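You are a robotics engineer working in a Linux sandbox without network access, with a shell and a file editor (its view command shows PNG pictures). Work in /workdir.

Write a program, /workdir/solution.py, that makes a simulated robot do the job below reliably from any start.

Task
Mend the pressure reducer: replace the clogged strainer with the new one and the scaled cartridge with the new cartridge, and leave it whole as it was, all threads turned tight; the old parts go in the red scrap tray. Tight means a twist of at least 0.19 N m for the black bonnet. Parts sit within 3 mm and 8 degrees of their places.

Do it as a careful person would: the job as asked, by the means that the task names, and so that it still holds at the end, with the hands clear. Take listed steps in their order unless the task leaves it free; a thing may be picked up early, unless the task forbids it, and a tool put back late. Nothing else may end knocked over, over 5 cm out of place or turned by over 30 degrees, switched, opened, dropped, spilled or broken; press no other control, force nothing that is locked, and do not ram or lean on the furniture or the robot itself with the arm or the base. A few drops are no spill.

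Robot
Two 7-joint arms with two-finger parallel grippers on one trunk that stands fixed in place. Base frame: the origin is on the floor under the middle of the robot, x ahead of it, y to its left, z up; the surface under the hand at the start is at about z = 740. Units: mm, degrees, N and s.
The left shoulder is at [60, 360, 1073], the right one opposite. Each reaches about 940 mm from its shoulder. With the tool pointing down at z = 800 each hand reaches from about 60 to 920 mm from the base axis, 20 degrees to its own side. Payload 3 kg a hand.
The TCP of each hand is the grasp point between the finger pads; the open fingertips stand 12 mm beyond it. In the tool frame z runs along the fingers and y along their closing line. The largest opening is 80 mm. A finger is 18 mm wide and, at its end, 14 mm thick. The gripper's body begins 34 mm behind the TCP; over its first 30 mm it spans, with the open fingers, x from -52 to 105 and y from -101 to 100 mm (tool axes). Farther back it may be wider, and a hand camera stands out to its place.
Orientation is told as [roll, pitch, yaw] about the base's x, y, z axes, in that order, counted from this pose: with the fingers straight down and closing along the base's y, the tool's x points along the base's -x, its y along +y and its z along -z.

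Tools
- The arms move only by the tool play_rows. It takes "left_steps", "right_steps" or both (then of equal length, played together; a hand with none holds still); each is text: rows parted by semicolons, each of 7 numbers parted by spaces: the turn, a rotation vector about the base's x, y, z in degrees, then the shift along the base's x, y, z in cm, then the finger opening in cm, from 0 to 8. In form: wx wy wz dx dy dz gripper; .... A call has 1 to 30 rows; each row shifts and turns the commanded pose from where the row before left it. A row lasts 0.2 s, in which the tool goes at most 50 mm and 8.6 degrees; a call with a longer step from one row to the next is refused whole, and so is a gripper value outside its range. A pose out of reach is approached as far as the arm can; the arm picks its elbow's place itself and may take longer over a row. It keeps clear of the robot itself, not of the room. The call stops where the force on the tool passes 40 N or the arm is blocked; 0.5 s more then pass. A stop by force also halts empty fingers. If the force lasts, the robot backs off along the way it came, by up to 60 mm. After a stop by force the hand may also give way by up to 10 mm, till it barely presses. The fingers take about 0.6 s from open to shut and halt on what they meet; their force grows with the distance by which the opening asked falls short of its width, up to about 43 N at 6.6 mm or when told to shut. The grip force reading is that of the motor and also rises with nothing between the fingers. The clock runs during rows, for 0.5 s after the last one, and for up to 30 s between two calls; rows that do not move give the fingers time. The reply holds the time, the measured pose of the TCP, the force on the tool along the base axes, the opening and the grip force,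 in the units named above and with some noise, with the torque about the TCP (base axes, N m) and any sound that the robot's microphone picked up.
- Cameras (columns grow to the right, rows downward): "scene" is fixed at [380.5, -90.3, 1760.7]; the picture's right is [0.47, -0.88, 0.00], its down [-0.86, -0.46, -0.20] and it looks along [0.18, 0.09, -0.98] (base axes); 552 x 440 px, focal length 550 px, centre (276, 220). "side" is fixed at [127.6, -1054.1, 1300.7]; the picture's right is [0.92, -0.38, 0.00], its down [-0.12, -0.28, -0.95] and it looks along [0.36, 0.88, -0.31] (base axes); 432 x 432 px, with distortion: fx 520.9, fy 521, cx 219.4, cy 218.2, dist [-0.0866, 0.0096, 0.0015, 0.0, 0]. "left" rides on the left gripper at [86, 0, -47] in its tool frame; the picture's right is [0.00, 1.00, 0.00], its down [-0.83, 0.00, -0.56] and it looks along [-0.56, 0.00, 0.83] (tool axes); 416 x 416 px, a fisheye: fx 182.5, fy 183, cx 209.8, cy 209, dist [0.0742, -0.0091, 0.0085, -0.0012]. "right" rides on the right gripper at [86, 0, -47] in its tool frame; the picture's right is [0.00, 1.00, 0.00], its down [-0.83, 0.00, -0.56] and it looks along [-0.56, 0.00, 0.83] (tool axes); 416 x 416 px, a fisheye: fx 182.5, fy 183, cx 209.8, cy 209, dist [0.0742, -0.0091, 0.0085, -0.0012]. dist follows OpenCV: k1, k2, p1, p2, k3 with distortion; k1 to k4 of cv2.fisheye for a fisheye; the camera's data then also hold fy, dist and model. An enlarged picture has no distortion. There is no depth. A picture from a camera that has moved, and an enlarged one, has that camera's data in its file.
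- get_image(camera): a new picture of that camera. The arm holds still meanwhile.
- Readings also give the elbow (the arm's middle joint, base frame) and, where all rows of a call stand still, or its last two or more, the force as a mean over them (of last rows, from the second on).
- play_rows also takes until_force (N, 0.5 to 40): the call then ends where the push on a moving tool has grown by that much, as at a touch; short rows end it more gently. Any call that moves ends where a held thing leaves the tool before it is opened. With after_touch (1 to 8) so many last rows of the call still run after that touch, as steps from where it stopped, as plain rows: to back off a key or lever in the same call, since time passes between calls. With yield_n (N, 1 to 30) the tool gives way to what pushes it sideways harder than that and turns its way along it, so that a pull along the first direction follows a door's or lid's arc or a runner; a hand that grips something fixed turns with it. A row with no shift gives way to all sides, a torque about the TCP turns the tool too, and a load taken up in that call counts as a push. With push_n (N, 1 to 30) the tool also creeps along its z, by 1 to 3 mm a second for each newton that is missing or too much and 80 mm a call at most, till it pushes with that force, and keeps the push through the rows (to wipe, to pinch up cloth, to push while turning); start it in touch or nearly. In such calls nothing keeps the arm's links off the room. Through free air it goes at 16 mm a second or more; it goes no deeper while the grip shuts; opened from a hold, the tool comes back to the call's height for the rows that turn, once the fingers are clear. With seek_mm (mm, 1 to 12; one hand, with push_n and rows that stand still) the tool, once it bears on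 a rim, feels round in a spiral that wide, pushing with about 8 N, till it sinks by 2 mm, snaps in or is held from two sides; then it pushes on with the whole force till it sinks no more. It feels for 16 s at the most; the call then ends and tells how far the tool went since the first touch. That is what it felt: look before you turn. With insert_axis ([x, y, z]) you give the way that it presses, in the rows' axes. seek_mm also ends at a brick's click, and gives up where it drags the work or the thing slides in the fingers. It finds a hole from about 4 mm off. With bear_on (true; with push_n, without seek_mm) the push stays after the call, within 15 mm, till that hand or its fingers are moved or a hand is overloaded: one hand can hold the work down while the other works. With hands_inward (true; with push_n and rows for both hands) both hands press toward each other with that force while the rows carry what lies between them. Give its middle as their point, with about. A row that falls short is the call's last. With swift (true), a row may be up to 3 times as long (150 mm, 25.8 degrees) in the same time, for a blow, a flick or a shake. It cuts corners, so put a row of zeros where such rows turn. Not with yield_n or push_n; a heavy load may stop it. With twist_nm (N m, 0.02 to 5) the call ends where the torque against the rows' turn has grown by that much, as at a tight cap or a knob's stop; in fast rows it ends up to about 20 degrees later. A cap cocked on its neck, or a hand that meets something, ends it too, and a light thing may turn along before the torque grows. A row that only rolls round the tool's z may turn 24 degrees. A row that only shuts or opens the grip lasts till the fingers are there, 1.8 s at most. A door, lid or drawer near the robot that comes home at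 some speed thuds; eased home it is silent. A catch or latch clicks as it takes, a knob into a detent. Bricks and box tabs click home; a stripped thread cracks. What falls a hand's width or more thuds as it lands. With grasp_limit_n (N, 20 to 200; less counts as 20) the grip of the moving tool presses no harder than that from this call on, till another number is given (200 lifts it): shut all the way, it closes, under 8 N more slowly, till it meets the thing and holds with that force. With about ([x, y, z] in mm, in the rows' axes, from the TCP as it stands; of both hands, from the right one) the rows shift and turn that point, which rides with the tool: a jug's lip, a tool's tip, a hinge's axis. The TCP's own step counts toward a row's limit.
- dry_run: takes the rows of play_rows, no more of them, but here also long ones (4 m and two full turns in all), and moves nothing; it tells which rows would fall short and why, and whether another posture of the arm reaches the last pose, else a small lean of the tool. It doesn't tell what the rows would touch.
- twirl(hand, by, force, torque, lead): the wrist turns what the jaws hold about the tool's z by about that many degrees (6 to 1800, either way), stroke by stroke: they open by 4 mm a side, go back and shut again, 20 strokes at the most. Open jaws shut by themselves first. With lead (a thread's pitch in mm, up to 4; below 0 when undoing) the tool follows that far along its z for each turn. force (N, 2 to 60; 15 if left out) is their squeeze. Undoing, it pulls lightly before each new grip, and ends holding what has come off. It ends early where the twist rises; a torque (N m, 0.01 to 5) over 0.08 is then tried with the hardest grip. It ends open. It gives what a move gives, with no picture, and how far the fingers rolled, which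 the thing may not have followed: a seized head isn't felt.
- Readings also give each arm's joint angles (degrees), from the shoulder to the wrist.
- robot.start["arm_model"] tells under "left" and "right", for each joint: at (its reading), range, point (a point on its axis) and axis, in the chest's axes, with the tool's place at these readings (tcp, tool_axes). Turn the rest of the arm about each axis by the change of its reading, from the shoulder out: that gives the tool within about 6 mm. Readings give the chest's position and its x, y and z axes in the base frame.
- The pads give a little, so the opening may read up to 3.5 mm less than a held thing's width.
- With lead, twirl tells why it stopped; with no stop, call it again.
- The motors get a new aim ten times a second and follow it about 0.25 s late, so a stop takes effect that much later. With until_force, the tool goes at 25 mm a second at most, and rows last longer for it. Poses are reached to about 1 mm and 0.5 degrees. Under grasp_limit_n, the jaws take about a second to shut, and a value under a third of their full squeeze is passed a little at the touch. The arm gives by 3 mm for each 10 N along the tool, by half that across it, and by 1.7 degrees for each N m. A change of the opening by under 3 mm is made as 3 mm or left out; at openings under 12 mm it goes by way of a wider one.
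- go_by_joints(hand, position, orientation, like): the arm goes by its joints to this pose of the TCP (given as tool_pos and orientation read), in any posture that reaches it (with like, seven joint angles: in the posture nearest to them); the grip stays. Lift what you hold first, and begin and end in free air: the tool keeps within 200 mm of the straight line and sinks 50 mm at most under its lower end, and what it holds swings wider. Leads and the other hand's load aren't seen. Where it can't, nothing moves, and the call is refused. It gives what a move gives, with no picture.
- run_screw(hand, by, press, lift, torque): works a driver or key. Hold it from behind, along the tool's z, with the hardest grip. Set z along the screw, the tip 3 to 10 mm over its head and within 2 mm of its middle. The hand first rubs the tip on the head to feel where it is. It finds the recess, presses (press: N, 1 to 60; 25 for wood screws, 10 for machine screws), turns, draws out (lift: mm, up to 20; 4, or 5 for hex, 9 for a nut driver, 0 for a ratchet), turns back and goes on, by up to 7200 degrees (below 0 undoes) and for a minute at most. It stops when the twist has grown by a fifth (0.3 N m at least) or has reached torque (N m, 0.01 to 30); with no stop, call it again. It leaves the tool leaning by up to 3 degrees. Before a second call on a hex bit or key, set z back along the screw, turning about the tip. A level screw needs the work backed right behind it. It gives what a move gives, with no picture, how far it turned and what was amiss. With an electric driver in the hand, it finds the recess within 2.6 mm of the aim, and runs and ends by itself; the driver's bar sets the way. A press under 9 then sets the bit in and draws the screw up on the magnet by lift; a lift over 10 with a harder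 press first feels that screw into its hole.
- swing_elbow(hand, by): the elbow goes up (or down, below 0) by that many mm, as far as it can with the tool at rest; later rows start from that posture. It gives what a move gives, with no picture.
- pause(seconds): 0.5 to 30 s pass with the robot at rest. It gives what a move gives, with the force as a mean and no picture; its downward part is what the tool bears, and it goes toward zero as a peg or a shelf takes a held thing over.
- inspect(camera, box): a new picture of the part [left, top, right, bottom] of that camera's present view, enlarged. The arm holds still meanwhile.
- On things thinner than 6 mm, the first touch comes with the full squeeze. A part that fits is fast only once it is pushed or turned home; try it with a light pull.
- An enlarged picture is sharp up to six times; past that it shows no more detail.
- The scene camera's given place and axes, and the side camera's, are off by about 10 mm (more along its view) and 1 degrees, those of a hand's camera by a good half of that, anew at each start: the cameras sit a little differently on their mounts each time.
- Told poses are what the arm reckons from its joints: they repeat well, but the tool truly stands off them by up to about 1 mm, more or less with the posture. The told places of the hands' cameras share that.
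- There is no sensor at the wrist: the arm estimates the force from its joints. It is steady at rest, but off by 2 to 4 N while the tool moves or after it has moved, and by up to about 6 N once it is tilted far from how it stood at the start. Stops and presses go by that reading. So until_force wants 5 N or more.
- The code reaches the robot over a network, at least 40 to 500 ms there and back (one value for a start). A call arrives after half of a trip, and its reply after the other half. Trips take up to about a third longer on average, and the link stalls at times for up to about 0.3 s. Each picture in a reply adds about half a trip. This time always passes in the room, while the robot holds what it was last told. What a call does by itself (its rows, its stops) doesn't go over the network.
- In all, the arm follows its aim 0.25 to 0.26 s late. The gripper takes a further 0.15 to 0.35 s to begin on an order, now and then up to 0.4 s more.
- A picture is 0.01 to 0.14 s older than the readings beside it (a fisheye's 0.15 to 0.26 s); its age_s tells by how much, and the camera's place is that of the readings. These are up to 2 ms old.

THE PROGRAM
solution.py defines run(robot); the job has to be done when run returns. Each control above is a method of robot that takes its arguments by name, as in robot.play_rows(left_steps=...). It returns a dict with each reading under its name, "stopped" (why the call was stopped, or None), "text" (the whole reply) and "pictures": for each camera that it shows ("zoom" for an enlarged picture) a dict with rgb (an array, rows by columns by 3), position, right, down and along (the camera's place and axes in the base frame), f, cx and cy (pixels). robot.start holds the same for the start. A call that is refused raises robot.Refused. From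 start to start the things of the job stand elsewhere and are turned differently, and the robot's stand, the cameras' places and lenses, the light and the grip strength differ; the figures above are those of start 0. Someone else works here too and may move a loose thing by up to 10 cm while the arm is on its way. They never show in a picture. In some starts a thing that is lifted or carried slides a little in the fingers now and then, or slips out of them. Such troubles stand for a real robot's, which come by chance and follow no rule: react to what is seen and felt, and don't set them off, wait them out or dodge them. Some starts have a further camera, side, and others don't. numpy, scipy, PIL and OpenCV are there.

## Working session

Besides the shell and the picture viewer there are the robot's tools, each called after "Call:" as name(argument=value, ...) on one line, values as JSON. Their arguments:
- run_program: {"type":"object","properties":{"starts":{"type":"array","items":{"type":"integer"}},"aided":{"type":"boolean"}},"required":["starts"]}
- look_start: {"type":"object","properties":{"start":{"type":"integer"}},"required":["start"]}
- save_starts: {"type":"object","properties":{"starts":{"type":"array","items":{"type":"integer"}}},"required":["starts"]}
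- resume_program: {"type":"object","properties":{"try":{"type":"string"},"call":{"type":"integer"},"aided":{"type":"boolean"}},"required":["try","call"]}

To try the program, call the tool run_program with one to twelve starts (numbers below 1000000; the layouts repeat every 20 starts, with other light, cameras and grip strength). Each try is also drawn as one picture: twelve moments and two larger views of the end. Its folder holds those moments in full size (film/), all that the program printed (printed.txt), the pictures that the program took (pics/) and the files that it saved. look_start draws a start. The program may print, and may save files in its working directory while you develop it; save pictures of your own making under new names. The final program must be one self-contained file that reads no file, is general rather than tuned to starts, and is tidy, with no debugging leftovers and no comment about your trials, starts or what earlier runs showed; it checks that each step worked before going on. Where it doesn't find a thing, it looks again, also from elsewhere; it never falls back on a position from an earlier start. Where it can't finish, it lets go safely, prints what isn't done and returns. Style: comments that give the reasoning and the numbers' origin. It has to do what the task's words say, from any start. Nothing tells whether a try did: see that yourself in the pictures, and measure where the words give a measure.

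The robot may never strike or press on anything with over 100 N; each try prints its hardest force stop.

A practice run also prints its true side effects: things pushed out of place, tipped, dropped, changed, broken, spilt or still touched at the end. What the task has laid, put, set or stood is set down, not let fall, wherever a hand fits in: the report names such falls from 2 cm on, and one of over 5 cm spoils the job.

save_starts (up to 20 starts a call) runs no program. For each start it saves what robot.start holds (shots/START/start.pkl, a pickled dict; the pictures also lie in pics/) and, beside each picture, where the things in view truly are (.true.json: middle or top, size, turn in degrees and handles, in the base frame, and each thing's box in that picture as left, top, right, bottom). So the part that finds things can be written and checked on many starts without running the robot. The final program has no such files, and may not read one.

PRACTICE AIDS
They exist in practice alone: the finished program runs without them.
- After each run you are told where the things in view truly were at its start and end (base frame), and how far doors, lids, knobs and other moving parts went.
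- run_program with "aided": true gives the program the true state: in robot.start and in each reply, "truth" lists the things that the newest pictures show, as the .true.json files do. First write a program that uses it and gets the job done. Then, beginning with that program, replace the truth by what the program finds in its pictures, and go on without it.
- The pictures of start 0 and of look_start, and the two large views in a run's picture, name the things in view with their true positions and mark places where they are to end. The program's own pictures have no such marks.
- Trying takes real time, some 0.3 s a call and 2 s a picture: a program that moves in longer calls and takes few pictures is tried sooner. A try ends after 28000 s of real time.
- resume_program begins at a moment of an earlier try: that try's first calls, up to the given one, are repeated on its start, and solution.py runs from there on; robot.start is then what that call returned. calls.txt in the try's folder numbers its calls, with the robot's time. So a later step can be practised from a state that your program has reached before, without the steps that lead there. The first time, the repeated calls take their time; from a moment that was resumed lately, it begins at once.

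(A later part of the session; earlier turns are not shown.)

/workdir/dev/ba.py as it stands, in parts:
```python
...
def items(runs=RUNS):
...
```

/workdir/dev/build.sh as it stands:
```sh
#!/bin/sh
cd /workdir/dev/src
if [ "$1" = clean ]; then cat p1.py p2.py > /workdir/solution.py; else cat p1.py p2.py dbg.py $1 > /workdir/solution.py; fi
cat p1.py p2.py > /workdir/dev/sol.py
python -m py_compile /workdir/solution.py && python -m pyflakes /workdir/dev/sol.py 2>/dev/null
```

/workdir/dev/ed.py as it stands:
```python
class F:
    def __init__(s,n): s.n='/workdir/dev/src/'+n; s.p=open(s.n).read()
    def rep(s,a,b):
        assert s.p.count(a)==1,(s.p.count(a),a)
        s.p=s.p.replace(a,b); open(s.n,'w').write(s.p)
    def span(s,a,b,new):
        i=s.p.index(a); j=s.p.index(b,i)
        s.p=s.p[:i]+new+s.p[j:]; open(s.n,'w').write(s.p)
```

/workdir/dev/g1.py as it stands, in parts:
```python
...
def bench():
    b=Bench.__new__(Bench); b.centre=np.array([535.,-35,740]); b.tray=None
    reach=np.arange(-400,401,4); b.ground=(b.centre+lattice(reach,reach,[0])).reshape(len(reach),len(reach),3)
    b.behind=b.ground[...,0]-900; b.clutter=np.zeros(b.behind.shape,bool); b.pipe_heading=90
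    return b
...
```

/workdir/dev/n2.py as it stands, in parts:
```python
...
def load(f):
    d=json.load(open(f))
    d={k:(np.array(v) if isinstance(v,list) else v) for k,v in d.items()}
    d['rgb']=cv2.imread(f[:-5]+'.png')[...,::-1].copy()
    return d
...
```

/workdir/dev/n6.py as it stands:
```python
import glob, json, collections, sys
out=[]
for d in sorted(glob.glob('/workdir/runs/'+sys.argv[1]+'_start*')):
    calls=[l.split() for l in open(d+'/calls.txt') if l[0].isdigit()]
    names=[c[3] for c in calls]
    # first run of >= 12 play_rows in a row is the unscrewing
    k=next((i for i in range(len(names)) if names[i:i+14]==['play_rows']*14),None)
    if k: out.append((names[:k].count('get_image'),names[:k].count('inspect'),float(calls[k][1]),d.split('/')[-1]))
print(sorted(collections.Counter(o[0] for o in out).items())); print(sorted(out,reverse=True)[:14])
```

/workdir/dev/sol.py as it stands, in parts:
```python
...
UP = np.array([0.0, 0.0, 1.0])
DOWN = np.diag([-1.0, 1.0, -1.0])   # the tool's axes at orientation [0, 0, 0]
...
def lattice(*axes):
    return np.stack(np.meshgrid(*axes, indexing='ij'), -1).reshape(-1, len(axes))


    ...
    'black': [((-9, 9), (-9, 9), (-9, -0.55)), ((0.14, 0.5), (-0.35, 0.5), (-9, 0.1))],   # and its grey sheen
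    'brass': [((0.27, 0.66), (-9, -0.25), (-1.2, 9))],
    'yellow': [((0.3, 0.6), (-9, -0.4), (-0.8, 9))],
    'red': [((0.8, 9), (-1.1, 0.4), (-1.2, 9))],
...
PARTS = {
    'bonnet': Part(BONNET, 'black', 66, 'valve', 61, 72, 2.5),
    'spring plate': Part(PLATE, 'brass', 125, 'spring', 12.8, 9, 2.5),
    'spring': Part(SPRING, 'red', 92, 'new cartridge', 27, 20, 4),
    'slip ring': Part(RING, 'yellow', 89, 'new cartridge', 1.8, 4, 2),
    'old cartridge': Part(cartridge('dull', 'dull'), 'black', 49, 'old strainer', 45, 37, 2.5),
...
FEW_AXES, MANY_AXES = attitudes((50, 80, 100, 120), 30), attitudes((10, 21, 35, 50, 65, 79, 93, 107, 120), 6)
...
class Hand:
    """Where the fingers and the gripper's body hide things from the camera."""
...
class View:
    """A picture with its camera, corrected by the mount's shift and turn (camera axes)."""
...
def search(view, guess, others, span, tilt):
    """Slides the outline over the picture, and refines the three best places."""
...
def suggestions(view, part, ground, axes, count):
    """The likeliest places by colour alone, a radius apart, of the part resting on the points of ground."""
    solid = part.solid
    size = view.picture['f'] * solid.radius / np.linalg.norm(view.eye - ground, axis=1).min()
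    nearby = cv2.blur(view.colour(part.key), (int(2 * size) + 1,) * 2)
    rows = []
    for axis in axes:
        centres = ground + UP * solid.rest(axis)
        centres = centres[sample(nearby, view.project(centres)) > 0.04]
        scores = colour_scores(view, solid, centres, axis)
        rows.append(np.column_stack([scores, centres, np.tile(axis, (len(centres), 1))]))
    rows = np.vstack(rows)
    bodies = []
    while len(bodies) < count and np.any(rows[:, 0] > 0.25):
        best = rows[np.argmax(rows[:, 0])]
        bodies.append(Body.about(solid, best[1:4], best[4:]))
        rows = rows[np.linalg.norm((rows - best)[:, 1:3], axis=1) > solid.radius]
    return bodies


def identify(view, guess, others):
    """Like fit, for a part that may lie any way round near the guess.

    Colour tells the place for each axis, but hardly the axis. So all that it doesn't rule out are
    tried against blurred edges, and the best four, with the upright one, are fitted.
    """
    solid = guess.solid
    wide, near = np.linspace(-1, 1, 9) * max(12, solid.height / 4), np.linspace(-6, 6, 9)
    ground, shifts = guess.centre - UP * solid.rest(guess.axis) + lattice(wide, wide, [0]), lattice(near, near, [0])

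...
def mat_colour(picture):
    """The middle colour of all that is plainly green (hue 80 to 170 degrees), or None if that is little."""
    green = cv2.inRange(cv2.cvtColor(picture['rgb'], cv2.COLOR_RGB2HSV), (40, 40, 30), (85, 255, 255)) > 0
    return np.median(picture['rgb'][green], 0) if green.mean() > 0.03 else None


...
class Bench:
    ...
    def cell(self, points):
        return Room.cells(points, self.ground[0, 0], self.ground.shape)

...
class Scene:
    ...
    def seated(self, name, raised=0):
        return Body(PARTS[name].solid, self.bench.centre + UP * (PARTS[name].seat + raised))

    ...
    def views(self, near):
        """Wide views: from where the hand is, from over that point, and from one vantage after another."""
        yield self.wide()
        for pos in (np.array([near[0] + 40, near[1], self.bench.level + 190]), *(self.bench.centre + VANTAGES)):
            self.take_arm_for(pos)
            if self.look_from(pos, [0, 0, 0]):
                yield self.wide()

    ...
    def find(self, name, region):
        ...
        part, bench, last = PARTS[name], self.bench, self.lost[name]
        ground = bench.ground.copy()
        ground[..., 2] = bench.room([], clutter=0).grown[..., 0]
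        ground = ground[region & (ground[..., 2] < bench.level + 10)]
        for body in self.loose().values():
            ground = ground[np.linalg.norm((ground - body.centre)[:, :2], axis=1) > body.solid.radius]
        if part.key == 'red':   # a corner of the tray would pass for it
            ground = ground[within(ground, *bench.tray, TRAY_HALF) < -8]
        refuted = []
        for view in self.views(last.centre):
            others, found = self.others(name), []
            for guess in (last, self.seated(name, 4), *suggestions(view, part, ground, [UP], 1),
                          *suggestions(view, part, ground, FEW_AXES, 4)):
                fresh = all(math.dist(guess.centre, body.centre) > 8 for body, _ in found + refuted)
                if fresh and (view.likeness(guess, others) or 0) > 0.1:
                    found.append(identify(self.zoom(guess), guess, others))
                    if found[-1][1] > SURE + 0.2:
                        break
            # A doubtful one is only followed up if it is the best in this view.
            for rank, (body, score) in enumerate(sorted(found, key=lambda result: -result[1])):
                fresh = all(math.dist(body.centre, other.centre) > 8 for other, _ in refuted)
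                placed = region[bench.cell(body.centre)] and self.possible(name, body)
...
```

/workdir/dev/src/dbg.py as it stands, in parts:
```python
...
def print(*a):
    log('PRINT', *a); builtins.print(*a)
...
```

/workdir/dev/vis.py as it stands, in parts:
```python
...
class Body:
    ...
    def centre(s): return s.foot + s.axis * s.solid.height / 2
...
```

```bash
cd /workdir/dev && python - <<'E'
from ed import F
f=F('p1.py')
f.rep("""    'brass': [((0.27, 0.66), (-9, -0.25), (-1.2, 9))],
""","""    'brass': [((0.27, 0.66), (-9, -0.25), (-1.2, 9)), ((0.3, 0.66), (-9, 0.05), (0.8, 9))],   # and its pale glare
""")
f.rep("np.linalg.norm(view.eye - ground, axis=1).min()\n","np.linalg.norm(view.eye - ground, axis=1).min(initial=1000)\n")
f.rep('''def identify(view, guess, others):
''','''def standing(view, part, ground, others):
    """The two likeliest places of the part on its feet. Where paper or steel meets the mat, dozens
    of places can suit its colours as well as the true one, but they lack its rims."""
    fits = [search(view, guess, others, np.diag([6, 6, 2]), 0.01) for guess in suggestions(view, part, ground, [UP], 40)]
    return [body for body, _ in sorted(fits, key=lambda result: -result[1])[:2]]


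def identify(view, guess, others):
''')
f=F('p2.py')
f.rep("""        refuted = []
        for view in self.views(last.centre):
            others, found = self.others(name), []
            for guess in (last, self.seated(name, 4), *suggestions(view, part, ground, [UP], 1),
                          *suggestions(view, part, ground, FEW_AXES, 4)):
""","""        # The steel and the tool case beside the mat suit several colours, so they must not take all the guesses.
        on_mat, refuted = bench.mat[bench.cell(ground)], []
        for view in self.views(last.centre):
            others, found = self.others(name), []
            for guess in (last, self.seated(name, 4), *standing(view, part, ground[on_mat], others),
                          *suggestions(view, part, ground[on_mat], FEW_AXES, 4),
                          *suggestions(view, part, ground[~on_mat], FEW_AXES, 3)):
""")
E
./build.sh clean; awk 'length>120' sol.py; cat > n9.py <<'E'
import pickle
from sol import *
cases=pickle.load(open('n2.pkl','rb'))
t,pics=cases[3012]; mat=mat_colour(pics[0])
v=View(pics[0],np.zeros(6),Hand(np.array([0,0,5000.]),DOWN,80),mat)
for name,part in PARTS.items():
    print(name,suggestions(v,part,np.zeros((0,3)),FEW_AXES,3),standing(v,part,np.zeros((0,3)),[]),[b.centre.round() for b in standing(v,part,lattice(np.arange(400,760,4),np.arange(-250,300,4),[740.]),[])])
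E
python n9.py; cat src/x8.py
```

```text
    fits = [search(view, guess, others, np.diag([6, 6, 2]), 0.01) for guess in suggestions(view, part, ground, [UP], 40)]
bonnet [] [] [array([532., -85., 791.]), array([ 486., -149.,  791.])]
spring plate [] [] [array([539., -85., 751.]), array([ 459., -170.,  751.])]
spring [] [] [array([564.,  55., 760.]), array([470.,  54., 760.])]
slip ring [] [] [array([ 463., -170.,  744.]), array([618., 192., 743.])]
old cartridge [] [] [array([ 470., -162.,  769.]), array([462., 196., 769.])]
old strainer [] [] [array([686., 282., 759.]), array([614., 201., 759.])]
new strainer [] [] [array([719., -71., 759.]), array([462., 202., 759.])]
new cartridge [] [] [array([ 470., -162.,  769.]), array([536., -86., 770.])]

# lets held parts fall at a random point of a carry, behind the program's back, to practise the recovery
_Spy = Spy
_drop = dict(left=None, count=0)
def _plan(job, r, goal):
    pts = [job.arm.aim, *r, goal.pos]
    flat = sum(math.dist(a[:2], b[:2]) for a, b in zip(pts, pts[1:]))
    rng = _drop['rng']
    rate = RATE * (2 if job.held in OLD + NEW else 1)
    _drop['left'] = rng.uniform(10, flat + 100) if flat > 30 and _drop['count'] < MOST and rng.random() < rate else None
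_wrap(_Job, 'route', _plan)
_wrap(_Job, 'lower', before=lambda job, *a: _drop.update(left=None))
class Spy(_Spy):
    def __init__(s, robot):
        _Spy.__init__(s, robot)
        _drop['rng'] = np.random.default_rng(int(abs(robot.start['right_tool_pos'][0]) * 10) + int(robot.start['pictures']['scene']['rgb'].sum() % 1000) + SEED)
    def __getattr__(s, k):
        f = _Spy.__getattr__(s, k)
        if k != 'play_rows': return f
        def call(**kw):
            job = _state['job']; key = job.arm.side + '_steps'
            rows = [r.split() for r in kw[key].split(';')] if key in kw else []
            if not job.held: _drop['left'] = None
            if _drop['left'] is not None:
                for n, row in enumerate(rows):
                    _drop['left'] -= 10 * np.linalg.norm(np.array(row[3:6], float))
                    if _drop['left'] < 0:
                        _drop['left'] = None; _drop['count'] += 1
                        f(**{key: '; '.join(' '.join(r) for r in rows[:n + 1])})
                        f(**{key: '0 0 0 0 0 0 %.2f' % min(8, job.width / 10 + 1.6)})
                        r = dict(f(**{key: '0 0 0 0 0 0 %s' % rows[0][6]}))
                        log('SLIP!', job.held, r[job.arm.side + '_tool_pos'])
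                        r['stopped'] = 'the held thing left the tool'
                        return r
            return f(**kw)
        return call
SEED, RATE, MOST = 12, 0.25, 4
```

```bash
cd /workdir/dev && python - <<'E'
from ed import F
f=F('p1.py')
f.rep("""    fits = [search(view, guess, others, np.diag([6, 6, 2]), 0.01) for guess in suggestions(view, part, ground, [UP], 40)]
""","""    guesses = suggestions(view, part, ground, [UP], 40)
    fits = [search(view, guess, others, np.diag([6, 6, 2]), 0.01) for guess in guesses]
""")
E
sed -i 's/^SEED, RATE, MOST = .*/SEED, RATE, MOST = 13, 0.25, 4/' src/x8.py; ./build.sh x8.py; awk 'length>120' sol.py
```

```text
(no output)
```

Call:
run_program(starts=[3012,3015,2372,2378,3004,2367], aided=true)

```text
start 3012: the program ran to its end; ended at 1880 s after 979 calls; force stops 0; side effects: none; picture: runs/056_start3012/film.png
truly, at the start (base frame, mm): new strainer middle [717.0, -67.0, 759.0], turned 91.0 degrees; new cartridge middle [469.0, -162.0, 769.0], turned -175.0 degrees; black bonnet middle [535.0, -85.0, 857.0], turned -90.0 degrees; scrap top [507.0, 86.0, 744.0], turned -77.0 degrees; long cut tube middle [640.0, 210.0, 754.0], turned 0.0 degrees; long cut tube middle [592.0, 210.0, 754.0], turned 0.0 degrees; long cut tube middle [688.0, 210.0, 754.0], turned 0.0 degrees; red-handled ball valve middle [504.0, 299.0, 765.0], turned -84.0 degrees
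truly, at the end (base frame, mm): new strainer middle [535.0, -85.0, 803.0], turned 92.0 degrees; new cartridge middle [534.0, -85.0, 818.0], turned -174.0 degrees; black bonnet middle [535.0, -85.0, 857.0], turned 93.0 degrees; clogged strainer middle [482.0, 81.0, 763.0], turned -89.0 degrees; scaled cartridge middle [532.0, 90.0, 773.0], turned -90.0 degrees; scrap top [507.0, 86.0, 744.0], turned -77.0 degrees; red scrap tray middle [507.0, 86.0, 754.0], turned -77.0 degrees; bright copper tee middle [447.0, 236.0, 749.0], turned 175.0 degrees; long cut tube middle [592.0, 210.0, 754.0], turned 0.0 degrees; long cut tube middle [640.0, 210.0, 754.0], turned 0.0 degrees; red-handled ball valve middle [504.0, 299.0, 765.0], turned -84.0 degrees; long cut tube middle [688.0, 210.0, 754.0], turned 0.0 degrees; bright end cap middle [452.0, 345.0, 747.0], turned 90.0 degrees; blue-handled ball valve middle [484.0, 512.0, 765.0], turned -98.0 degrees; bright end cap middle [450.0, 455.0, 747.0], turned 90.0 degrees; bright end cap middle [444.0, 400.0, 747.0], turned 90.0 degrees
Trouble: stopped in row 3 (right hand): the held thing left the tool
Trouble: the held thing left the tool
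Trouble: stopped in row 5 (right hand): the held thing left the tool
Trouble: the held thing left the tool
Trouble: the new strainer may have been moved
Trouble: the held thing left the tool
Trouble: stopped in row 5 (right hand): the held thing left the tool
Trouble: the spring plate had to be pushed into the open
Trouble: stopped in row 6 (right hand): the held thing left the tool
The bonnet sinks no more and bears a twist of 0.53 N m.
Done.

start 3015: the program ran to its end; ended at 959 s after 603 calls; force stops 1, the hardest at 40 N; side effects: none; picture: runs/056_start3015/film.png
truly, at the start (base frame, mm): new strainer middle [602.0, -153.0, 759.0], turned 46.0 degrees; new cartridge middle [686.0, 37.0, 769.0], turned -31.0 degrees; black bonnet middle [535.0, 15.0, 857.0], turned -90.0 degrees; scrap top [479.0, 192.0, 744.0], turned -57.0 degrees; long cut tube middle [592.0, 310.0, 754.0], turned 0.0 degrees; pressure reducer leaflet middle [895.0, 15.0, 873.0], turned -82.0 degrees; long cut tube middle [640.0, 310.0, 754.0], turned 0.0 degrees; red scrap tray middle [479.0, 192.0, 754.0], turned -57.0 degrees; long cut tube middle [688.0, 310.0, 754.0], turned 0.0 degrees; blue soldering case middle [745.0, -470.0, 759.0], turned -90.0 degrees; red-handled ball valve middle [504.0, 399.0, 765.0], turned -84.0 degrees
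truly, at the end (base frame, mm): new strainer middle [534.0, 15.0, 803.0], turned 45.0 degrees; new cartridge middle [534.0, 15.0, 818.0], turned -31.0 degrees; black bonnet middle [535.0, 15.0, 857.0], turned 93.0 degrees; clogged strainer middle [458.0, 180.0, 763.0], turned -77.0 degrees; scaled cartridge middle [500.0, 207.0, 773.0], turned -90.0 degrees; scrap top [479.0, 192.0, 744.0], turned -57.0 degrees; red scrap tray middle [479.0, 192.0, 754.0], turned -57.0 degrees; bright copper tee middle [447.0, 336.0, 749.0], turned 175.0 degrees; long cut tube middle [592.0, 310.0, 754.0], turned 0.0 degrees; red-handled ball valve middle [504.0, 399.0, 765.0], turned -84.0 degrees; long cut tube middle [640.0, 310.0, 754.0], turned 0.0 degrees; long cut tube middle [688.0, 310.0, 754.0], turned 0.0 degrees; bright end cap middle [452.0, 445.0, 747.0], turned 90.0 degrees; bright end cap middle [444.0, 500.0, 747.0], turned 90.0 degrees; bright end cap middle [450.0, 555.0, 747.0], turned 90.0 degrees; blue-handled ball valve middle [484.0, 612.0, 765.0], turned -98.0 degrees
Trouble: the held thing left the tool
Trouble: the held thing left the tool
Trouble: the held thing left the tool
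Trouble: the held thing left the tool
Trouble: stopped in row 4 (right hand): the force on the tool passed its limit at 40 N (the readings are from after the stop)
The bonnet sinks no more and bears a twist of 0.39 N m.
Done.

start 2372: the program ran to its end; ended at 990 s after 472 calls; force stops 0; side effects: none; picture: runs/056_start2372/film.png
truly, at the start (base frame, mm): new strainer middle [717.0, -67.0, 759.0], turned 91.0 degrees; new cartridge middle [469.0, -162.0, 769.0], turned -175.0 degrees; black bonnet middle [535.0, -85.0, 857.0], turned -90.0 degrees; scrap top [507.0, 86.0, 744.0], turned -77.0 degrees; red scrap tray middle [507.0, 86.0, 754.0], turned -77.0 degrees; long cut tube middle [592.0, 210.0, 754.0], turned 0.0 degrees; bright copper tee middle [447.0, 236.0, 749.0], turned 175.0 degrees; long cut tube middle [640.0, 210.0, 754.0], turned 0.0 degrees; red-handled ball valve middle [504.0, 299.0, 765.0], turned -84.0 degrees; long cut tube middle [688.0, 210.0, 754.0], turned 0.0 degrees; bright end cap middle [452.0, 345.0, 747.0], turned 90.0 degrees
truly, at the end (base frame, mm): new strainer middle [755.0, -51.0, 759.0], turned 69.0 degrees; new cartridge middle [469.0, -162.0, 769.0], turned -175.0 degrees; yellow slip ring middle [727.0, -150.0, 744.0], turned -104.0 degrees; red valve spring middle [599.0, -231.0, 760.0], turned -175.0 degrees; brass spring plate middle [663.0, -228.0, 751.0], turned -120.0 degrees; black bonnet middle [632.0, -147.0, 791.0], turned -87.0 degrees; clogged strainer middle [535.0, -85.0, 803.0], turned -90.0 degrees; scaled cartridge middle [479.0, 73.0, 761.0], turned -45.0 degrees; scrap top [507.0, 86.0, 744.0], turned -77.0 degrees; blue-handled ball valve middle [484.0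, 512.0, 765.0], turned -98.0 degrees; bright end cap middle [450.0, 455.0, 747.0], turned 90.0 degrees; bright end cap middle [444.0, 400.0, 747.0], turned 90.0 degrees; medium cut tube middle [558.0, 572.0, 778.0], turned 90.0 degrees; bright copper tee middle [457.0, 584.0, 749.0], turned -172.0 degrees; red scrap tray middle [507.0, 86.0, 754.0], turned -77.0 degrees; bright end cap middle [452.0, 345.0, 747.0], turned 90.0 degrees
Trouble: the held thing left the tool
Trouble: the new strainer may have been moved
Trouble: the held thing left the tool
Trouble: the held thing left the tool
Stopped: the old cartridge is nowhere to be seen. Not done: scrap the old cartridge, scrap the old strainer, fit the new strainer, fit the new cartridge, fit the slip ring, fit the spring, fit the spring plate, fit the bonnet, tighten the bonnet

start 2378: the program ran to its end; ended at 886 s after 578 calls; force stops 0; side effects: none; picture: runs/056_start2378/film.png
truly, at the start (base frame, mm): new strainer middle [431.0, -142.0, 759.0], turned 62.0 degrees; new cartridge middle [391.0, 61.0, 769.0], turned 160.0 degrees; black bonnet middle [485.0, 15.0, 857.0], turned -90.0 degrees; scrap top [471.0, 189.0, 744.0], turned -78.0 degrees; long cut tube middle [638.0, 310.0, 754.0], turned 0.0 degrees; long cut tube middle [590.0, 310.0, 754.0], turned 0.0 degrees; long cut tube middle [542.0, 310.0, 754.0], turned 0.0 degrees; red-handled ball valve middle [454.0, 399.0, 765.0], turned -84.0 degrees; riser leaflet middle [849.0, 500.0, 873.0], turned -90.0 degrees; red scrap tray middle [471.0, 189.0, 754.0], turned -78.0 degrees; bright copper tee middle [397.0, 336.0, 749.0], turned 175.0 degrees; bright copper elbow middle [467.0, 506.0, 749.0], turned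 155.0 degrees; bright end cap middle [402.0, 445.0, 747.0], turned 90.0 degrees; pressure reducer leaflet middle [864.0, 27.0, 873.0], turned -76.0 degrees
truly, at the end (base frame, mm): new strainer middle [485.0, 15.0, 803.0], turned 63.0 degrees; new cartridge middle [485.0, 16.0, 818.0], turned 161.0 degrees; black bonnet middle [485.0, 15.0, 857.0], turned 93.0 degrees; clogged strainer middle [448.0, 184.0, 763.0], turned -45.0 degrees; scaled cartridge middle [494.0, 193.0, 773.0], turned -89.0 degrees; scrap top [471.0, 189.0, 744.0], turned -78.0 degrees; red scrap tray middle [471.0, 189.0, 754.0], turned -78.0 degrees; long cut tube middle [542.0, 310.0, 754.0], turned 0.0 degrees; bright copper tee middle [397.0, 336.0, 749.0], turned 175.0 degrees; long cut tube middle [590.0, 310.0, 754.0], turned 0.0 degrees; red-handled ball valve middle [454.0, 399.0, 765.0], turned -84.0 degrees; long cut tube middle [638.0, 310.0, 754.0], turned 0.0 degrees; bright end cap middle [402.0, 445.0, 747.0], turned 90.0 degrees; bright end cap middle [394.0, 500.0, 747.0], turned 90.0 degrees; bright end cap middle [400.0, 555.0, 747.0], turned 90.0 degrees; bright copper elbow middle [467.0, 506.0, 749.0], turned 155.0 degrees
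Trouble: the held thing left the tool
Trouble: the held thing left the tool
Trouble: the held thing left the tool
Trouble: the held thing left the tool
The bonnet sinks no more and bears a twist of 0.50 N m.
Done.

start 3004: the program ran to its end; ended at 896 s after 546 calls; force stops 0; side effects: none; picture: runs/056_start3004/film.png
truly, at the start (base frame, mm): new strainer middle [457.0, -12.0, 759.0], turned -73.0 degrees; new cartridge middle [439.0, -93.0, 769.0], turned 178.0 degrees; black bonnet middle [535.0, 15.0, 857.0], turned -90.0 degrees; scrap top [667.0, 31.0, 744.0], turned 124.0 degrees; long cut tube middle [592.0, 310.0, 754.0], turned 0.0 degrees; red-handled ball valve middle [504.0, 399.0, 765.0], turned -84.0 degrees; long cut tube middle [640.0, 310.0, 754.0], turned 0.0 degrees; long cut tube middle [688.0, 310.0, 754.0], turned 0.0 degrees; bright copper tee middle [447.0, 336.0, 749.0], turned 175.0 degrees; bright end cap middle [452.0, 445.0, 747.0], turned 90.0 degrees; bright copper elbow middle [517.0, 506.0, 749.0], turned 155.0 degrees; bright end cap middle [444.0, 500.0, 747.0], turned 90.0 degrees; blue soldering case middle [745.0, -470.0, 759.0], turned -90.0 degrees; bright end cap middle [450.0, 555.0, 747.0], turned 90.0 degrees; red scrap tray middle [667.0, 31.0, 754.0], turned 124.0 degrees
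truly, at the end (base frame, mm): new strainer middle [534.0, 15.0, 803.0], turned -72.0 degrees; new cartridge middle [535.0, 15.0, 818.0], turned 178.0 degrees; black bonnet middle [535.0, 15.0, 857.0], turned 94.0 degrees; clogged strainer middle [646.0, 17.0, 763.0], turned -75.0 degrees; scaled cartridge middle [686.0, 44.0, 773.0], turned -90.0 degrees; scrap top [667.0, 31.0, 744.0], turned 124.0 degrees; red scrap tray middle [667.0, 31.0, 754.0], turned 124.0 degrees; pressure reducer leaflet middle [866.0, 19.0, 873.0], turned -90.0 degrees; bright end cap middle [444.0, 500.0, 747.0], turned 90.0 degrees; bright end cap middle [452.0, 445.0, 747.0], turned 90.0 degrees; red-handled ball valve middle [504.0, 399.0, 765.0], turned -84.0 degrees; long cut tube middle [640.0, 310.0, 754.0], turned 0.0 degrees; bright end cap middle [450.0, 555.0, 747.0], turned 90.0 degrees; long cut tube middle [688.0, 310.0, 754.0], turned 0.0 degrees; long cut tube middle [592.0, 310.0, 754.0], turned 0.0 degrees; blue-handled ball valve middle [484.0, 612.0, 765.0], turned -98.0 degrees
Trouble: the held thing left the tool
Trouble: the held thing left the tool
Trouble: the held thing left the tool
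The bonnet sinks no more and bears a twist of 0.49 N m.
Done.

start 2367: the program ran to its end; ended at 1159 s after 674 calls; force stops 0; side effects: none; picture: runs/056_start2367/film.png
truly, at the start (base frame, mm): new strainer middle [438.0, -47.0, 759.0], turned -24.0 degrees; new cartridge middle [447.0, -186.0, 769.0], turned 124.0 degrees; black bonnet middle [535.0, -135.0, 857.0], turned -90.0 degrees; scrap top [691.0, -122.0, 744.0], turned -10.0 degrees; long cut tube middle [592.0, 160.0, 754.0], turned 0.0 degrees; red-handled ball valve middle [504.0, 249.0, 765.0], turned -84.0 degrees; bright copper tee middle [447.0, 186.0, 749.0], turned 175.0 degrees; long cut tube middle [640.0, 160.0, 754.0], turned 0.0 degrees; red scrap tray middle [691.0, -122.0, 754.0], turned -10.0 degrees
truly, at the end (base frame, mm): new strainer middle [536.0, -135.0, 803.0], turned -24.0 degrees; new cartridge middle [536.0, -134.0, 818.0], turned 96.0 degrees; black bonnet middle [535.0, -135.0, 857.0], turned 89.0 degrees; clogged strainer middle [687.0, -146.0, 763.0], turned -75.0 degrees; scaled cartridge middle [696.0, -98.0, 773.0], turned -90.0 degrees; scrap top [691.0, -122.0, 744.0], turned -10.0 degrees; red scrap tray middle [691.0, -122.0, 754.0], turned -10.0 degrees; pressure reducer leaflet middle [911.0, -125.0, 873.0], turned -79.0 degrees; blue-handled ball valve middle [484.0, 462.0, 765.0], turned -98.0 degrees; medium cut tube middle [558.0, 522.0, 778.0], turned 90.0 degrees; bright copper tee middle [457.0, 534.0, 749.0], turned -172.0 degrees; bright end cap middle [450.0, 405.0, 747.0], turned 90.0 degrees; long cut tube middle [688.0, 160.0, 754.0], turned 0.0 degrees; long cut tube middle [640.0, 160.0, 754.0],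 turned 0.0 degrees; bright end cap middle [444.0, 350.0, 747.0], turned 90.0 degrees; long cut tube middle [592.0, 160.0, 754.0], turned 0.0 degrees
Trouble: the held thing left the tool
Trouble: stopped in row 3 (right hand): the held thing left the tool
Trouble: the held thing left the tool
Trouble: the slip ring may have been moved
Trouble: the held thing left the tool
The bonnet sinks no more and bears a twist of 0.50 N m.
Done.
```

```bash
cd /workdir/runs && python ../dev/n6.py 056; grep -n "SLIP" 056_start2372/log.txt; awk '/SLIP! old cart/{f=1} f' 056_start2372/log.txt | cut -c1-200 | head -70; echo ------; grep -n -B22 -A8 "40 N" 056_start3015/log.txt | cut -c1-220
```

```text
[(11, 2), (12, 4)]
[(12, 31, 180.2, '056_start3012'), (12, 29, 204.8, '056_start2367'), (12, 29, 153.7, '056_start2372'), (12, 27, 144.0, '056_start2378'), (11, 25, 144.5, '056_start3004'), (11, 24, 136.7, '056_start3015')]
77: 307.2 SLIP! spring [661.9, -85.2, 832.9]
138: 534.1 PICK SLIP RING r [ 598.7 -229.7  814.8] [ -0.1 -29.7  65. ] 36.4
158: 596.7 SLIP! old cartridge [614.2, 24.0, 829.6]
176: 647.9 SLIP! old cartridge [561.6, 97.3, 845.7]
 596.7 SLIP! old cartridge [614.2, 24.0, 829.6]
 596.7 PRINT Trouble: the held thing left the tool
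 596.7 RECOVER OLD CARTRIDGE r [614.2  24.  829.6] [-0.1 -0.1 50.1] 0.0
 602.2 FIND OLD CARTRIDGE r [613.9  24.  859.8] [-0.1 -0.1 50.1] 20.0
 602.2     idn #107 old cartridge sc 0.09 foot [600.7   7.3 764.6] tilt 0.9 shift [-12.4 -16.2  -7.8] err [-12.8 -15.6  25.1] 0
 602.2     idn #108 old cartridge sc 0.62 foot [613.9  23.  739.7] tilt 0.4 shift [ 0.1  0.1 -0.1] err [0.  0.1 0.2] 0
 602.2   confirm r [613.9  24.  859.8] [-0.1 -0.1 50.1] 20.0
 620.1     idn #109 old cartridge sc 0.6 foot [613.6  23.  739.8] tilt 0.5 shift [-0.2 -0.2  0. ] err [-0.2 -0.   0.3] 0
 620.1   found True cpu 17.66
 620.1   recheck old strainer r [613.7  22.8 869.4] [ 0.3  0.4 -0.2] 20.0
 620.1   confirm r [613.7  22.8 869.4] [ 0.3  0.4 -0.2] 20.0
 625.9     idn #110 old strainer sc 0.66 foot [534.3 -84.4 783.8] tilt 0.4 shift [ 0.   0.2 -0.2] err [-0.6  0.6  0.3] 0
 625.9 PICK OLD CARTRIDGE r [534.9 -85.6 903.5] [ 0.4  0.1 -0.1] 20.0
 625.9     chose [614.   22.9 796.8] [0 0 5] cost 0.29 clear 20
 631.4     fit #112 old cartridge sc 0.63 foot [613.6  23.2 739.9] tilt 0.5 shift [-0.   0.2  0.1] err [-0.2  0.2  0.4] 0
 637.9   scrap old cartridge r [614.4  22.7 796.8] [-0.2 -0.2  4.9] 14.4
 637.9     chose [530.3  91.2 800.9] [0. 0. 5.] cost 0.05 clear 12
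 637.9   route old cartridge [ 79.6 107.8  57. ] [ 80.  192.   74.8] [ -4.1 175.8 106.9] yaw 5.0 5.0 edge -156.0 cpu 0.07
 647.9 SLIP! old cartridge [561.6, 97.3, 845.7]
 647.9 PRINT Trouble: the held thing left the tool
 647.9 RECOVER OLD CARTRIDGE r [561.6  97.3 845.7] [-0.2 -0.1  4.9] 0.0
 653.4 FIND OLD CARTRIDGE r [561.6  97.2 875.1] [-0.2 -0.2  4.9] 20.0
 653.4     idn #115 old cartridge sc 0.03 foot [782.4 -45.2 738. ] tilt 21.9 hd -23 shift [-15.3  18.9  -3.9] err [ 313.6 -122.4    4.4] 78
 653.4     idn #116 old cartridge sc 0.02 foot [798.8 -90.6 735.1] tilt 0.8 shift [-2.4 -2.3 -4.7] err [ 320.2 -163.6    3.6] 78
 653.4     idn #117 old cartridge sc 0.03 foot [713.5 -29.3 799.7] tilt 178.9 hd 150 shift [ 2.6 -0.4  3.3] err [ 234.  -102.     9.2] 78
 653.4     idn #118 old cartridge sc 0.02 foot [691.6   0.7 742.9] tilt 20.8 hd -91 shift [-11.   -1.2   3.6] err [212.4 -82.8   9.5] 78
 653.4     idn #119 old cartridge sc 0.09 foot [733.2 -17.6 744.1] tilt 35.5 hd 21 shift [14.8 17.2  7.7] err [270.2 -84.4   7.1] 78
 653.4     idn #120 old cartridge sc 0.15 foot [ 717.7 -342.4  760.8] tilt 90.8 hd 31 shift [-23.3 -18.8  -1.1] err [ 264.1 -400.4   -0.6] 78
 653.4     idn #121 old cartridge sc 0.19 foot [ 806.6 -344.5  763.1] tilt 95.2 hd -160 shift [  0.5 -17.7   2.5] err [ 299.9 -427.3   -0.6] 78
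 653.4     idn #122 old cartridge sc 0.04 foot [ 717.6 -330.5  757. ] tilt 76.0 hd 31 shift [ -8.2 -23.3   6.3] err [ 263.2 -388.9    3.2] 78
 690.9     idn #124 old cartridge sc 0.06 foot [ 555.5 -129.4  827.2] tilt 115.1 hd 119 shift [  8.1 -21.4  -7.9] err [  63.5 -179.    53.6] 78
 690.9     idn #125 old cartridge sc 0.02 foot [739.9 -39.1 743.2] tilt 32.9 hd 157 shift [-2.8 -6.4 -0.7] err [ 246.2 -105.9    7. ] 78
 690.9     idn #126 old cartridge sc 0.03 foot [717.3 -26.6 780.1] tilt 118.0 hd -14 shift [-7.8 -8.3  4.8] err [ 263.6 -105.9    5.3] 78
 690.9     idn #127 old cartridge sc 0.02 foot [719.2 -25.7 736.3] tilt 1.9 shift [-11.9  -9.7  -1.1] err [239.4 -99.3   4.7] 78
 690.9     idn #128 old cartridge sc 0.18 foot [ 689.5 -228.7  757.3] tilt 93.3 hd -132 shift [11.5 17.9 -4.8] err [ 190.9 -323.7   -5.4] 78
 690.9     idn #129 old cartridge sc 0.12 foot [ 739.  -358.5  738.7] tilt 19.5 hd -61 shift [ 5.3 21.5  8.7] err [ 264.7 -440.1    5.6] 78
 690.9     idn #130 old cartridge sc 0.0 foot [ 769.5 -293.9  742.3] tilt 48.6 hd -124 shift [-1.3  0.4 -5.1] err [ 278.1 -385.2    0.8] 78
 690.9     idn #131 old cartridge sc 0.18 foot [ 782.5 -359.2  738.4] tilt 16.7 hd -88 shift [20.4 20.9  8.8] err [ 303.8 -440.7    5.7] 78
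 733.1     idn #133 old cartridge sc 0.04 foot [743.5 -49.9 745.2] tilt 5.7 shift [2.1 1.1 4.7] err [ 261.6 -122.5   13.5] 78
 733.1     idn #134 old cartridge sc 0.12 foot [730.5 -43.4 768.3] tilt 107.8 hd -7 shift [-16.1   5.7  -2.2] err [ 279.3 -119.9   -1.7] 78
 733.1     idn #135 old cartridge sc 0.02 foot [701.7 -50.5 752.2] tilt 51.0 hd 0 shift [ 2.3 -1.8  3.9] err [ 245.7 -123.4    9.8] 78
 733.1     idn #136 old cartridge sc 0.08 foot [562.5  18.6 747.2] tilt 50.9 hd 101 shift [7.6 9.6 5.4] err [ 79.  -32.    4.8] 78
 733.1     idn #137 old cartridge sc 0.09 foot [571.2 315.  748.8] tilt 77.0 hd 0 shift [-2.4 -0.4 -2.4] err [121.  242.   -5.6] 78
 761.9     idn #139 old cartridge sc 0.12 foot [517.9 -56.2 828.6] tilt 121.0 hd -56 shift [-2.2  7.5 -9.1] err [  53.2 -150.1   52.4] 78
 761.9     idn #140 old cartridge sc 0.01 foot [751.7 -55.2 738.7] tilt 7.8 shift [ 7.3 -4.1 -2.4] err [ 269.5 -125.8    6.9] 78
 761.9     idn #141 old cartridge sc 0.16 foot [404.   -8.2 751.9] tilt 78.9 hd -153 shift [-8.2 11.2 -0.3] err [-100.8  -94.4   -3.4] 78
 761.9     idn #142 old cartridge sc 0.01 foot [734.6 -52.8 797.5] tilt 177.8 hd -147 shift [15.3 -0.9  1.1] err [ 254.7 -126.4    7. ] 78
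 761.9     idn #143 old cartridge sc 0.13 foot [370.3 -78.8 739.1] tilt 2.1 shift [-7.4 -1.4 10.7] err [-108.  -151.     7.6] 78
 761.9     idn #144 old cartridge sc 0.11 foot [494.   19.6 776.3] tilt 119.4 hd 11 shift [-15.1  -3.    1.4] err [ 40.3 -48.6   0.8] 78
 761.9     idn #145 old cartridge sc 0.24 foot [ 778.4 -390.4  747.9] tilt 37.2 hd -91 shift [-12.4   4.3  10.9] err [ 299.  -481.3   10.4] 78
 799.6     idn #147 old cartridge sc 0.04 foot [ 528.3 -105.2  793.1] tilt 2.3 shift [ -5.5 -19.5   0.1] err [  49.9 -177.1   61.6] 78
 799.6     idn #148 old cartridge sc 0.24 foot [369.9 102.6 799.3] tilt 178.7 hd 160 shift [-5.9 -3.7  0.1] err [-109.7   29.8    8.8] 78
 799.6     idn #149 old cartridge sc 0.26 foot [359.8 -59.8 773.1] tilt 107.8 hd 91 shift [-16.1   4.7  -5.7] err [-119.6 -104.7    3.1] 78
 799.6     idn #150 old cartridge sc 0.26 foot [368.2 102.9 797.8] tilt 178.1 hd -176 shift [-15.1  -8.5  10.5] err [-111.7   29.9    7.3] 78
 799.6     idn #151 old cartridge sc 0.21 foot [730.3 -44.1 761.7] tilt 96.3 hd -18 shift [-16.2  11.3  -3. ] err [ 279.2 -126.3   -2.6] 78
 799.6     idn #152 old cartridge sc 0.03 foot [716.8 -16.3 751.1] tilt 45.8 hd -44 shift [ 1.5 -2.5  4.8] err [ 252.9 -104.1   10.7] 78
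 799.6     idn #153 old cartridge sc 0.12 foot [382.  -71.  759.5] tilt 93.9 hd 116 shift [-9.5 23.9 -3. ] err [-110.1 -117.7   -3.5] 78
 835.0     idn #155 old cartridge sc 0.03 foot [739.8 -60.4 742.2] tilt 1.5 shift [0.1 1.7 2.1] err [ 260.3 -134.    10.7] 78
 835.0     idn #156 old cartridge sc 0.02 foot [739.6 -61.7 796.7] tilt 178.1 hd -152 shift [12.3 10.4  0.4] err [ 259.7 -135.2    6.2] 78
 835.0     idn #157 old cartridge sc 0.19 foot [ 684.3 -245.   753.4] tilt 79.6 hd -90 shift [-14.    6.6   0.9] err [ 205.4 -347.    -2.2] 78
 835.0     idn #158 old cartridge sc 0.18 foot [ 586.  -245.2  752.9] tilt 79.5 hd -90 shift [-8.3  6.4  0.5] err [ 107.1 -347.2   -2.7] 78
 835.0     idn #159 old cartridge sc 0.17 foot [ 371.5 -247.2  752.8] tilt 81.7 hd -83 shift [-11.5   4.3  -0.8] err [-104.1 -349.2   -4. ] 78
 835.0     idn #160 old cartridge sc 0.14 foot [ 428.7 -247.4  752. ] tilt 81.5 hd -83 shift [-6.2 16.2 -4.1] err [ -46.9 -349.4   -4.7] 78
 835.0     idn #161 old cartridge sc 0.2 foot [ 672.  -245.   752.8] tilt 79.5 hd -90 shift [ 5.7 18.6 -2.3] err [ 193.1 -347.    -2.8] 78
 835.0     idn #162 old cartridge sc 0.19 foot [ 712.9 -245.   752.8] tilt 79.4 hd -90 shift [10.4 18.6 -2.2] err [ 233.8 -347.    -2.8] 78
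 874.6     idn #164 old cartridge sc 0.03 foot [523.3 -67.6 796.2] tilt 2.2 shift [-10.9  18.1   3.2] err [  44.4 -139.5   64.7] 78
 874.6     idn #165 old cartridge sc 0.05 foot [752.4 -52.2 737.3] tilt 4.6 shift [ 8.7 12.1 -3. ] err [ 272.4 -127.3    5.7] 78
 874.6     idn #166 old cartridge sc 0.15 foot [827.3 144.6 752.8] tilt 66.9 hd 139 shift [ 3.9 19.2 -4.8] err [327.9  89.5   3.4] 78
 874.6     idn #167 old cartridge sc 0.06 foot [743.4 -66.8 797.1] tilt 177.9 hd -119 shift [ 8.5 12.9  0.8] err [ 263.9 -140.7    6.6] 78
 874.6     idn #168 old cartridge sc 0.21 foot [ 715.  -251.5  766.8] tilt 97.6 hd -90 shift [-7.5  3.8  2.5] err [ 235.9 -353.8    1.9] 78
------
227- 715.2 PICK SPRING PLATE r [533.8  13.4 916.4] [ -0.1  -0.1 139.9] 35.8
228- 715.2     chose [ 695.  -112.9  765.6] [ 0  0 95] cost 1.87 clear 20
229- 723.8     fit #133 spring plate sc 0.69 foot [ 694.9 -112.8  741. ] tilt 0.1 shift [-0.1  0.2  0.3] err [0.9 1.2 1. ] 0
230- 730.1   fit spring plate r [ 694.7 -112.5  765.6] [-0.1  0.  95. ] 12.8
231- 730.1     chose [534.8  15.4 890.8] [ 0.  0. 95.] cost 0.95 clear 20
232- 730.1   route spring plate [ 160.  -127.8   24.6] [144.    0.   92.5] [ 80.    0.  118.2] [ -0.1   0.3 172.8] yaw 95.0 95.0 edge -152.0 cpu 0.11
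233- 746.2     fit #136 spring sc 0.67 foot [533.8  14.9 831.9] tilt 0.3 shift [ 0.7 -0.1  0.6] err [-0.2  1.  -0.1] 0
234- 746.2   lower spring plate r [534.9  15.6 913.6] [ 0.2  0.  95.1] 12.8
235- 746.2     fit #137 spring plate sc 0.66 foot [535.5  15.3 888.9] tilt 0.9 shift [ 0.7  0.1 -0.1] err [0.7 0.4 0.9] 1
236- 753.8     fit #138 spring plate sc 0.66 foot [533.6  15.2 865.6] tilt 0.4 shift [-0.2 -0.3 -0.2] err [0.6 0.3 0.6] 0
237- 753.8   short by -0.64
238- 753.8   release spring plate r [532.9  15.8 890.5] [-0.3  0.  95. ] 12.8
239- 757.9     fit #139 spring plate sc 0.67 foot [533.4  15.  865.5] tilt 0.2 shift [-0.2 -0.3 -0.1] err [ 0.4 -0.   0.5] 0
240- 757.9 PICK BONNET r [532.7  15.6 936.1] [-0.2  0.  95. ] 36.8
241- 757.9     chose [631.2 -48.3 813.6] [ 0  0 95] cost 1.06 clear 20
242- 762.9     fit #141 bonnet sc 0.66 foot [631.1 -48.6 741. ] tilt 0.2 shift [ 0.1 -0.2  0.4] err [0.3 0.4 1. ] 0
243- 770.2   fit bonnet r [631.5 -48.6 814.6] [ 0.2  0.  95. ] 35.0
244- 770.2     chose [535.   15.  887.8] [ 0.  0. 95.] cost 0.95 clear 20
245- 770.2   route bonnet [ 96.4 -63.7  72.8] [ 80.    0.  134.3] [  0.1  -0.  237.9] yaw 95.0 95.0 edge -152.0 cpu 0.11
246- 781.0     fit #143 valve sc 0.59 foot [534.9  14.4 763.3] tilt 0.9 shift [-0.4  0.1  0.3]
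247- 781.0   lower bonnet r [535.   15.4 979.7] [-0.3  0.1 95. ] 35.0
248- 781.0     fit #144 bonnet sc 0.6 foot [536.7  15.8 906. ] tilt 0.5 shift [ 1.2  0.5 -0.1] err [0.3 0.8 1. ] 1
249: 797.7      >> [534.6, 14.9, 887.9] [-0.2, 0.0, 95.0] 35.0 [-1.3, -0.8, 2.0] ['stopped in row 4 (right hand): the force on the tool passed its limit at 40 N (the readings are from after the']
250: 797.7 PRINT Trouble: stopped in row 4 (right hand): the force on the tool passed its limit at 40 N (the readings are from after the stop)
251- 797.7 RECOVER BONNET r [534.6  14.9 887.9] [-0.2  0.  95. ] 35.0
252- 803.2 FIND BONNET r [534.9  14.5 917.8] [-0.2  0.  95. ] 55.0
253- 803.2     idn #146 bonnet sc 0.67 foot [535.1  15.1 814. ] tilt 0.2 shift [-0.5 -0.3 -0.1] err [0.2 0.  1. ] 0
254- 803.2   confirm r [534.9  14.5 917.8] [-0.2  0.  95. ] 55.0
255- 816.5     idn #147 bonnet sc 0.64 foot [535.3  15.  814.4] tilt 0.3 shift [-0.2 -0.1  0.3] err [ 0.1 -0.1  1.4] 0
256- 816.5   found True cpu 10.81
257- 816.5 PICK BONNET r [534.8  14.9 965.7] [-0.2 -0.1 -0.2] 55.0
258- 816.5     chose [535.   14.9 887.4] [0 0 5] cost 0.23 clear 20
```

```bash
cd /workdir && cat dev/src/dbg.py
```

```text
# ---- development only
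import pickle, builtins, time, traceback
np.set_printoptions(suppress=True)
_log = open('log.txt', 'w')
_data = []
_truth = {}
_state = {}
TN = {'bonnet': 'black bonnet', 'spring': 'red valve spring', 'spring plate': 'brass spring plate', 'slip ring': 'yellow slip ring',
      'old cartridge': 'scaled cartridge', 'old strainer': 'clogged strainer', 'new strainer': 'new strainer', 'new cartridge': 'new cartridge'}
def log(*a):
    builtins.print('%6.1f' % _state.get('t', 0), *[np.round(x, 1) if isinstance(x, np.ndarray) else round(x, 2) if isinstance(x, float) else x for x in a], file=_log, flush=True)
def print(*a):
    log('PRINT', *a); builtins.print(*a)
class Spy:
    def __init__(s, robot):
        s._r = robot; s.start = robot.start; s.Refused = robot.Refused; s.note(robot.start)
    def note(s, r):
        _state['t'] = r.get('time', _state.get('t', 0))
        for t in r.get('truth', []) or []: _truth[t['name']] = t
    def __getattr__(s, k):
        f = getattr(s._r, k)
        def call(**kw):
            r = f(**kw); s.note(r)
            if k in ('play_rows', 'pause'):
                extra = [e for e in r['text'].split('chest axes')[1].split('\n')[1:] if 'stops so far' not in e]
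                sd = _state['job'].arm.side
                if extra: log('     >>', r[sd + '_tool_pos'], r[sd + '_orientation'], r[sd + '_finger_gap'], r[sd + '_wrist_force'], [e[:110] for e in extra])
            if k == 'dry_run' and 'every row' not in r['text']: log('     dry', r['text'][:120])
            return r
        return call
def _wrap(cls, name, after=None, before=None):
    f = getattr(cls, name)
    def g(self, *a, **k):
        if before: before(self, *a, **k)
        t0 = time.process_time()
        r = f(self, *a, **k)
        _state['cpu'] = time.process_time() - t0
        if after: after(self, r, *a, **k)
        return r
    setattr(cls, name, g)
def _keep(job, view, pic):
    p = dict(pic); p['rgb'] = cv2.imencode('.png', p['rgb'])[1]
    a = job.arm
    _data.append(dict(tag=_state.get('tag', ''), t=_state.get('t'), pic=p, pos=a.pos.copy(), rot=a.rot.copy(), gap=float(a.gap), truth=dict(_truth), mount=a.mount.copy(), mat=a.mat, side=a.side,
                      things={n: (b.foot, b.axis) for n, b in job.things.items()}, held=job.held, carried=(job.carried().foot, job.carried().axis) if job.held else None, fits=[]))
    view.index = len(_data) - 1
_wrap(Scene, 'view', _keep)
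_fit = fit
def fit(view, guess, others, span, tilt=0.01):
    b, sc = _fit(view, guess, others, span, tilt)
    if not hasattr(view, 'index'): return b, sc
    n = [k for k, p in PARTS.items() if p.solid is guess.solid] or ['valve']
    t = _truth.get(TN.get(n[0]))
    if _state.get('quiet'): return b, sc
    return _note(view, guess, b, sc, 'fit')
_identify = identify
def identify(view, guess, others):
    _state['quiet'] = True
    try: b, sc = _identify(view, guess, others)
    finally: _state['quiet'] = False
    return _note(view, guess, b, sc, 'idn')
def _note(view, guess, b, sc, what):
    n = [k for k, p in PARTS.items() if p.solid is guess.solid] or ['valve']
    t = _truth.get(TN.get(n[0]))
    log('    %s #%d' % (what, view.index), n[0], 'sc', float(sc), 'foot', b.foot, 'tilt', round(b.tilt, 1), *(('hd', round(math.degrees(math.atan2(b.axis[1], b.axis[0])))) if b.tilt > 12 else ()), 'shift', b.centre - guess.centre,
        *(('err', b.centre - t['centre'], t['tilt']) if t else ()))
    _data[view.index]['fits'].append((n[0], guess.foot, guess.axis, b.foot, b.axis, sc))
    return b, sc
for _n in ('pick', 'find', 'park', 'scrap', 'fit', 'feel_bench', 'tighten', 'unscrew', 'release', 'recover', 'lower', 'find_tray', 'confirm', 'recheck', 'shove'):
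    def _b(job, *a, _n=_n):
        _state['tag'] = '%s %s' % ('find' if _n == 'confirm' else _n, a[0] if a and isinstance(a[0], str) else job.held); log(_state['tag'].upper() if _n in ('pick', 'find', 'recover') else '  confirm' if _n == 'confirm' else '  ' + _state['tag'], job.arm.side[0], job.arm.pos, job.arm.angles, float(job.arm.gap))
    _wrap(Job, _n, before=_b)
_wrap(Job, 'parking_place', lambda job, r, tilt, shape, p: log('  spot', 'tilt', round(tilt), *((r[0] - job.bench.centre, r[1].angles) if r else ('NONE',)), 'then', p, 'cpu', _state['cpu']))
_wrap(Job, 'find', lambda job, r, n, reg: log('  found', r, 'cpu', _state['cpu']))
_wrap(Job, 'find_tray', lambda job, r: log('  tray', job.bench.tray.centre, float(job.bench.tray.heading % 180), *((_truth['scrap']['top'], (_truth['scrap']['yaw'] + 90) % 180) if 'scrap' in _truth else ())))
_wrap(Job, 'survey', lambda job, r: log('SURVEY', job.bench.centre, 'mount', np.round(job.right.mount, 2).tolist(), np.round(job.left.mount, 2).tolist(), 'pipes', job.bench.pipe_heading))
_wrap(Job, 'lower', lambda job, r, *a: log('  short by', float(r)))
_wrap(Job, 'choose', lambda job, r, poses, room, shape, *a: r and log('    chose', r.pos, r.angles, 'cost', float(r.cost), 'clear', room.clearance(r.pos + shape @ attitude(r.angles).T)))
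_wrap(Job, 'plan_pick', lambda job, r, n: r[0] != n and log('  PLAN', r[0]))
_wrap(Arm, 'unwind', before=lambda arm: abs(arm.joints[4]) > 90 and log('  UNWIND', arm.joints))
_wrap(Arm, 'go', lambda arm, r, *a, **k: log('      twist', float(arm.torque[2])) if k.get('swing') == 3 else None)
_mend = Job.mend
def mend(self):
    try: _mend(self)
    except (GiveUp, Trouble): raise
    except Exception: log(traceback.format_exc()); raise
Job.mend = mend
_run = run
_Job = Job
def Job(robot):
    _state['job'] = _Job(robot); return _state['job']
def run(robot):
    try:
        _run(Spy(robot))
    except Exception:
        log(traceback.format_exc()); builtins.print(traceback.format_exc()[-600:])
    finally:
        j = _state['job']
        pickle.dump(_data, open('data.pkl', 'wb'))
        if j.bench: pickle.dump(dict(centre=j.bench.centre, bare=j.bench.mat & ~j.bench.clutter, heights=j.bench.room(j.things.values()).grown[..., 0]), open('bench.pkl', 'wb'))
        for n, t in TN.items():
            if t in _truth: log('END', n, _truth[t]['centre'], _truth[t]['tilt'])
_wrap(_Job, 'route', lambda job, r, goal: log('  route', job.held, job.arm.aim - job.bench.centre, *[p - job.bench.centre for p in r], goal.pos - job.bench.centre, 'yaw', job.arm.aim_angles[2], goal.angles[2], 'edge', job.bench.edge - job.bench.centre[0], 'cpu', _state['cpu']))
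```

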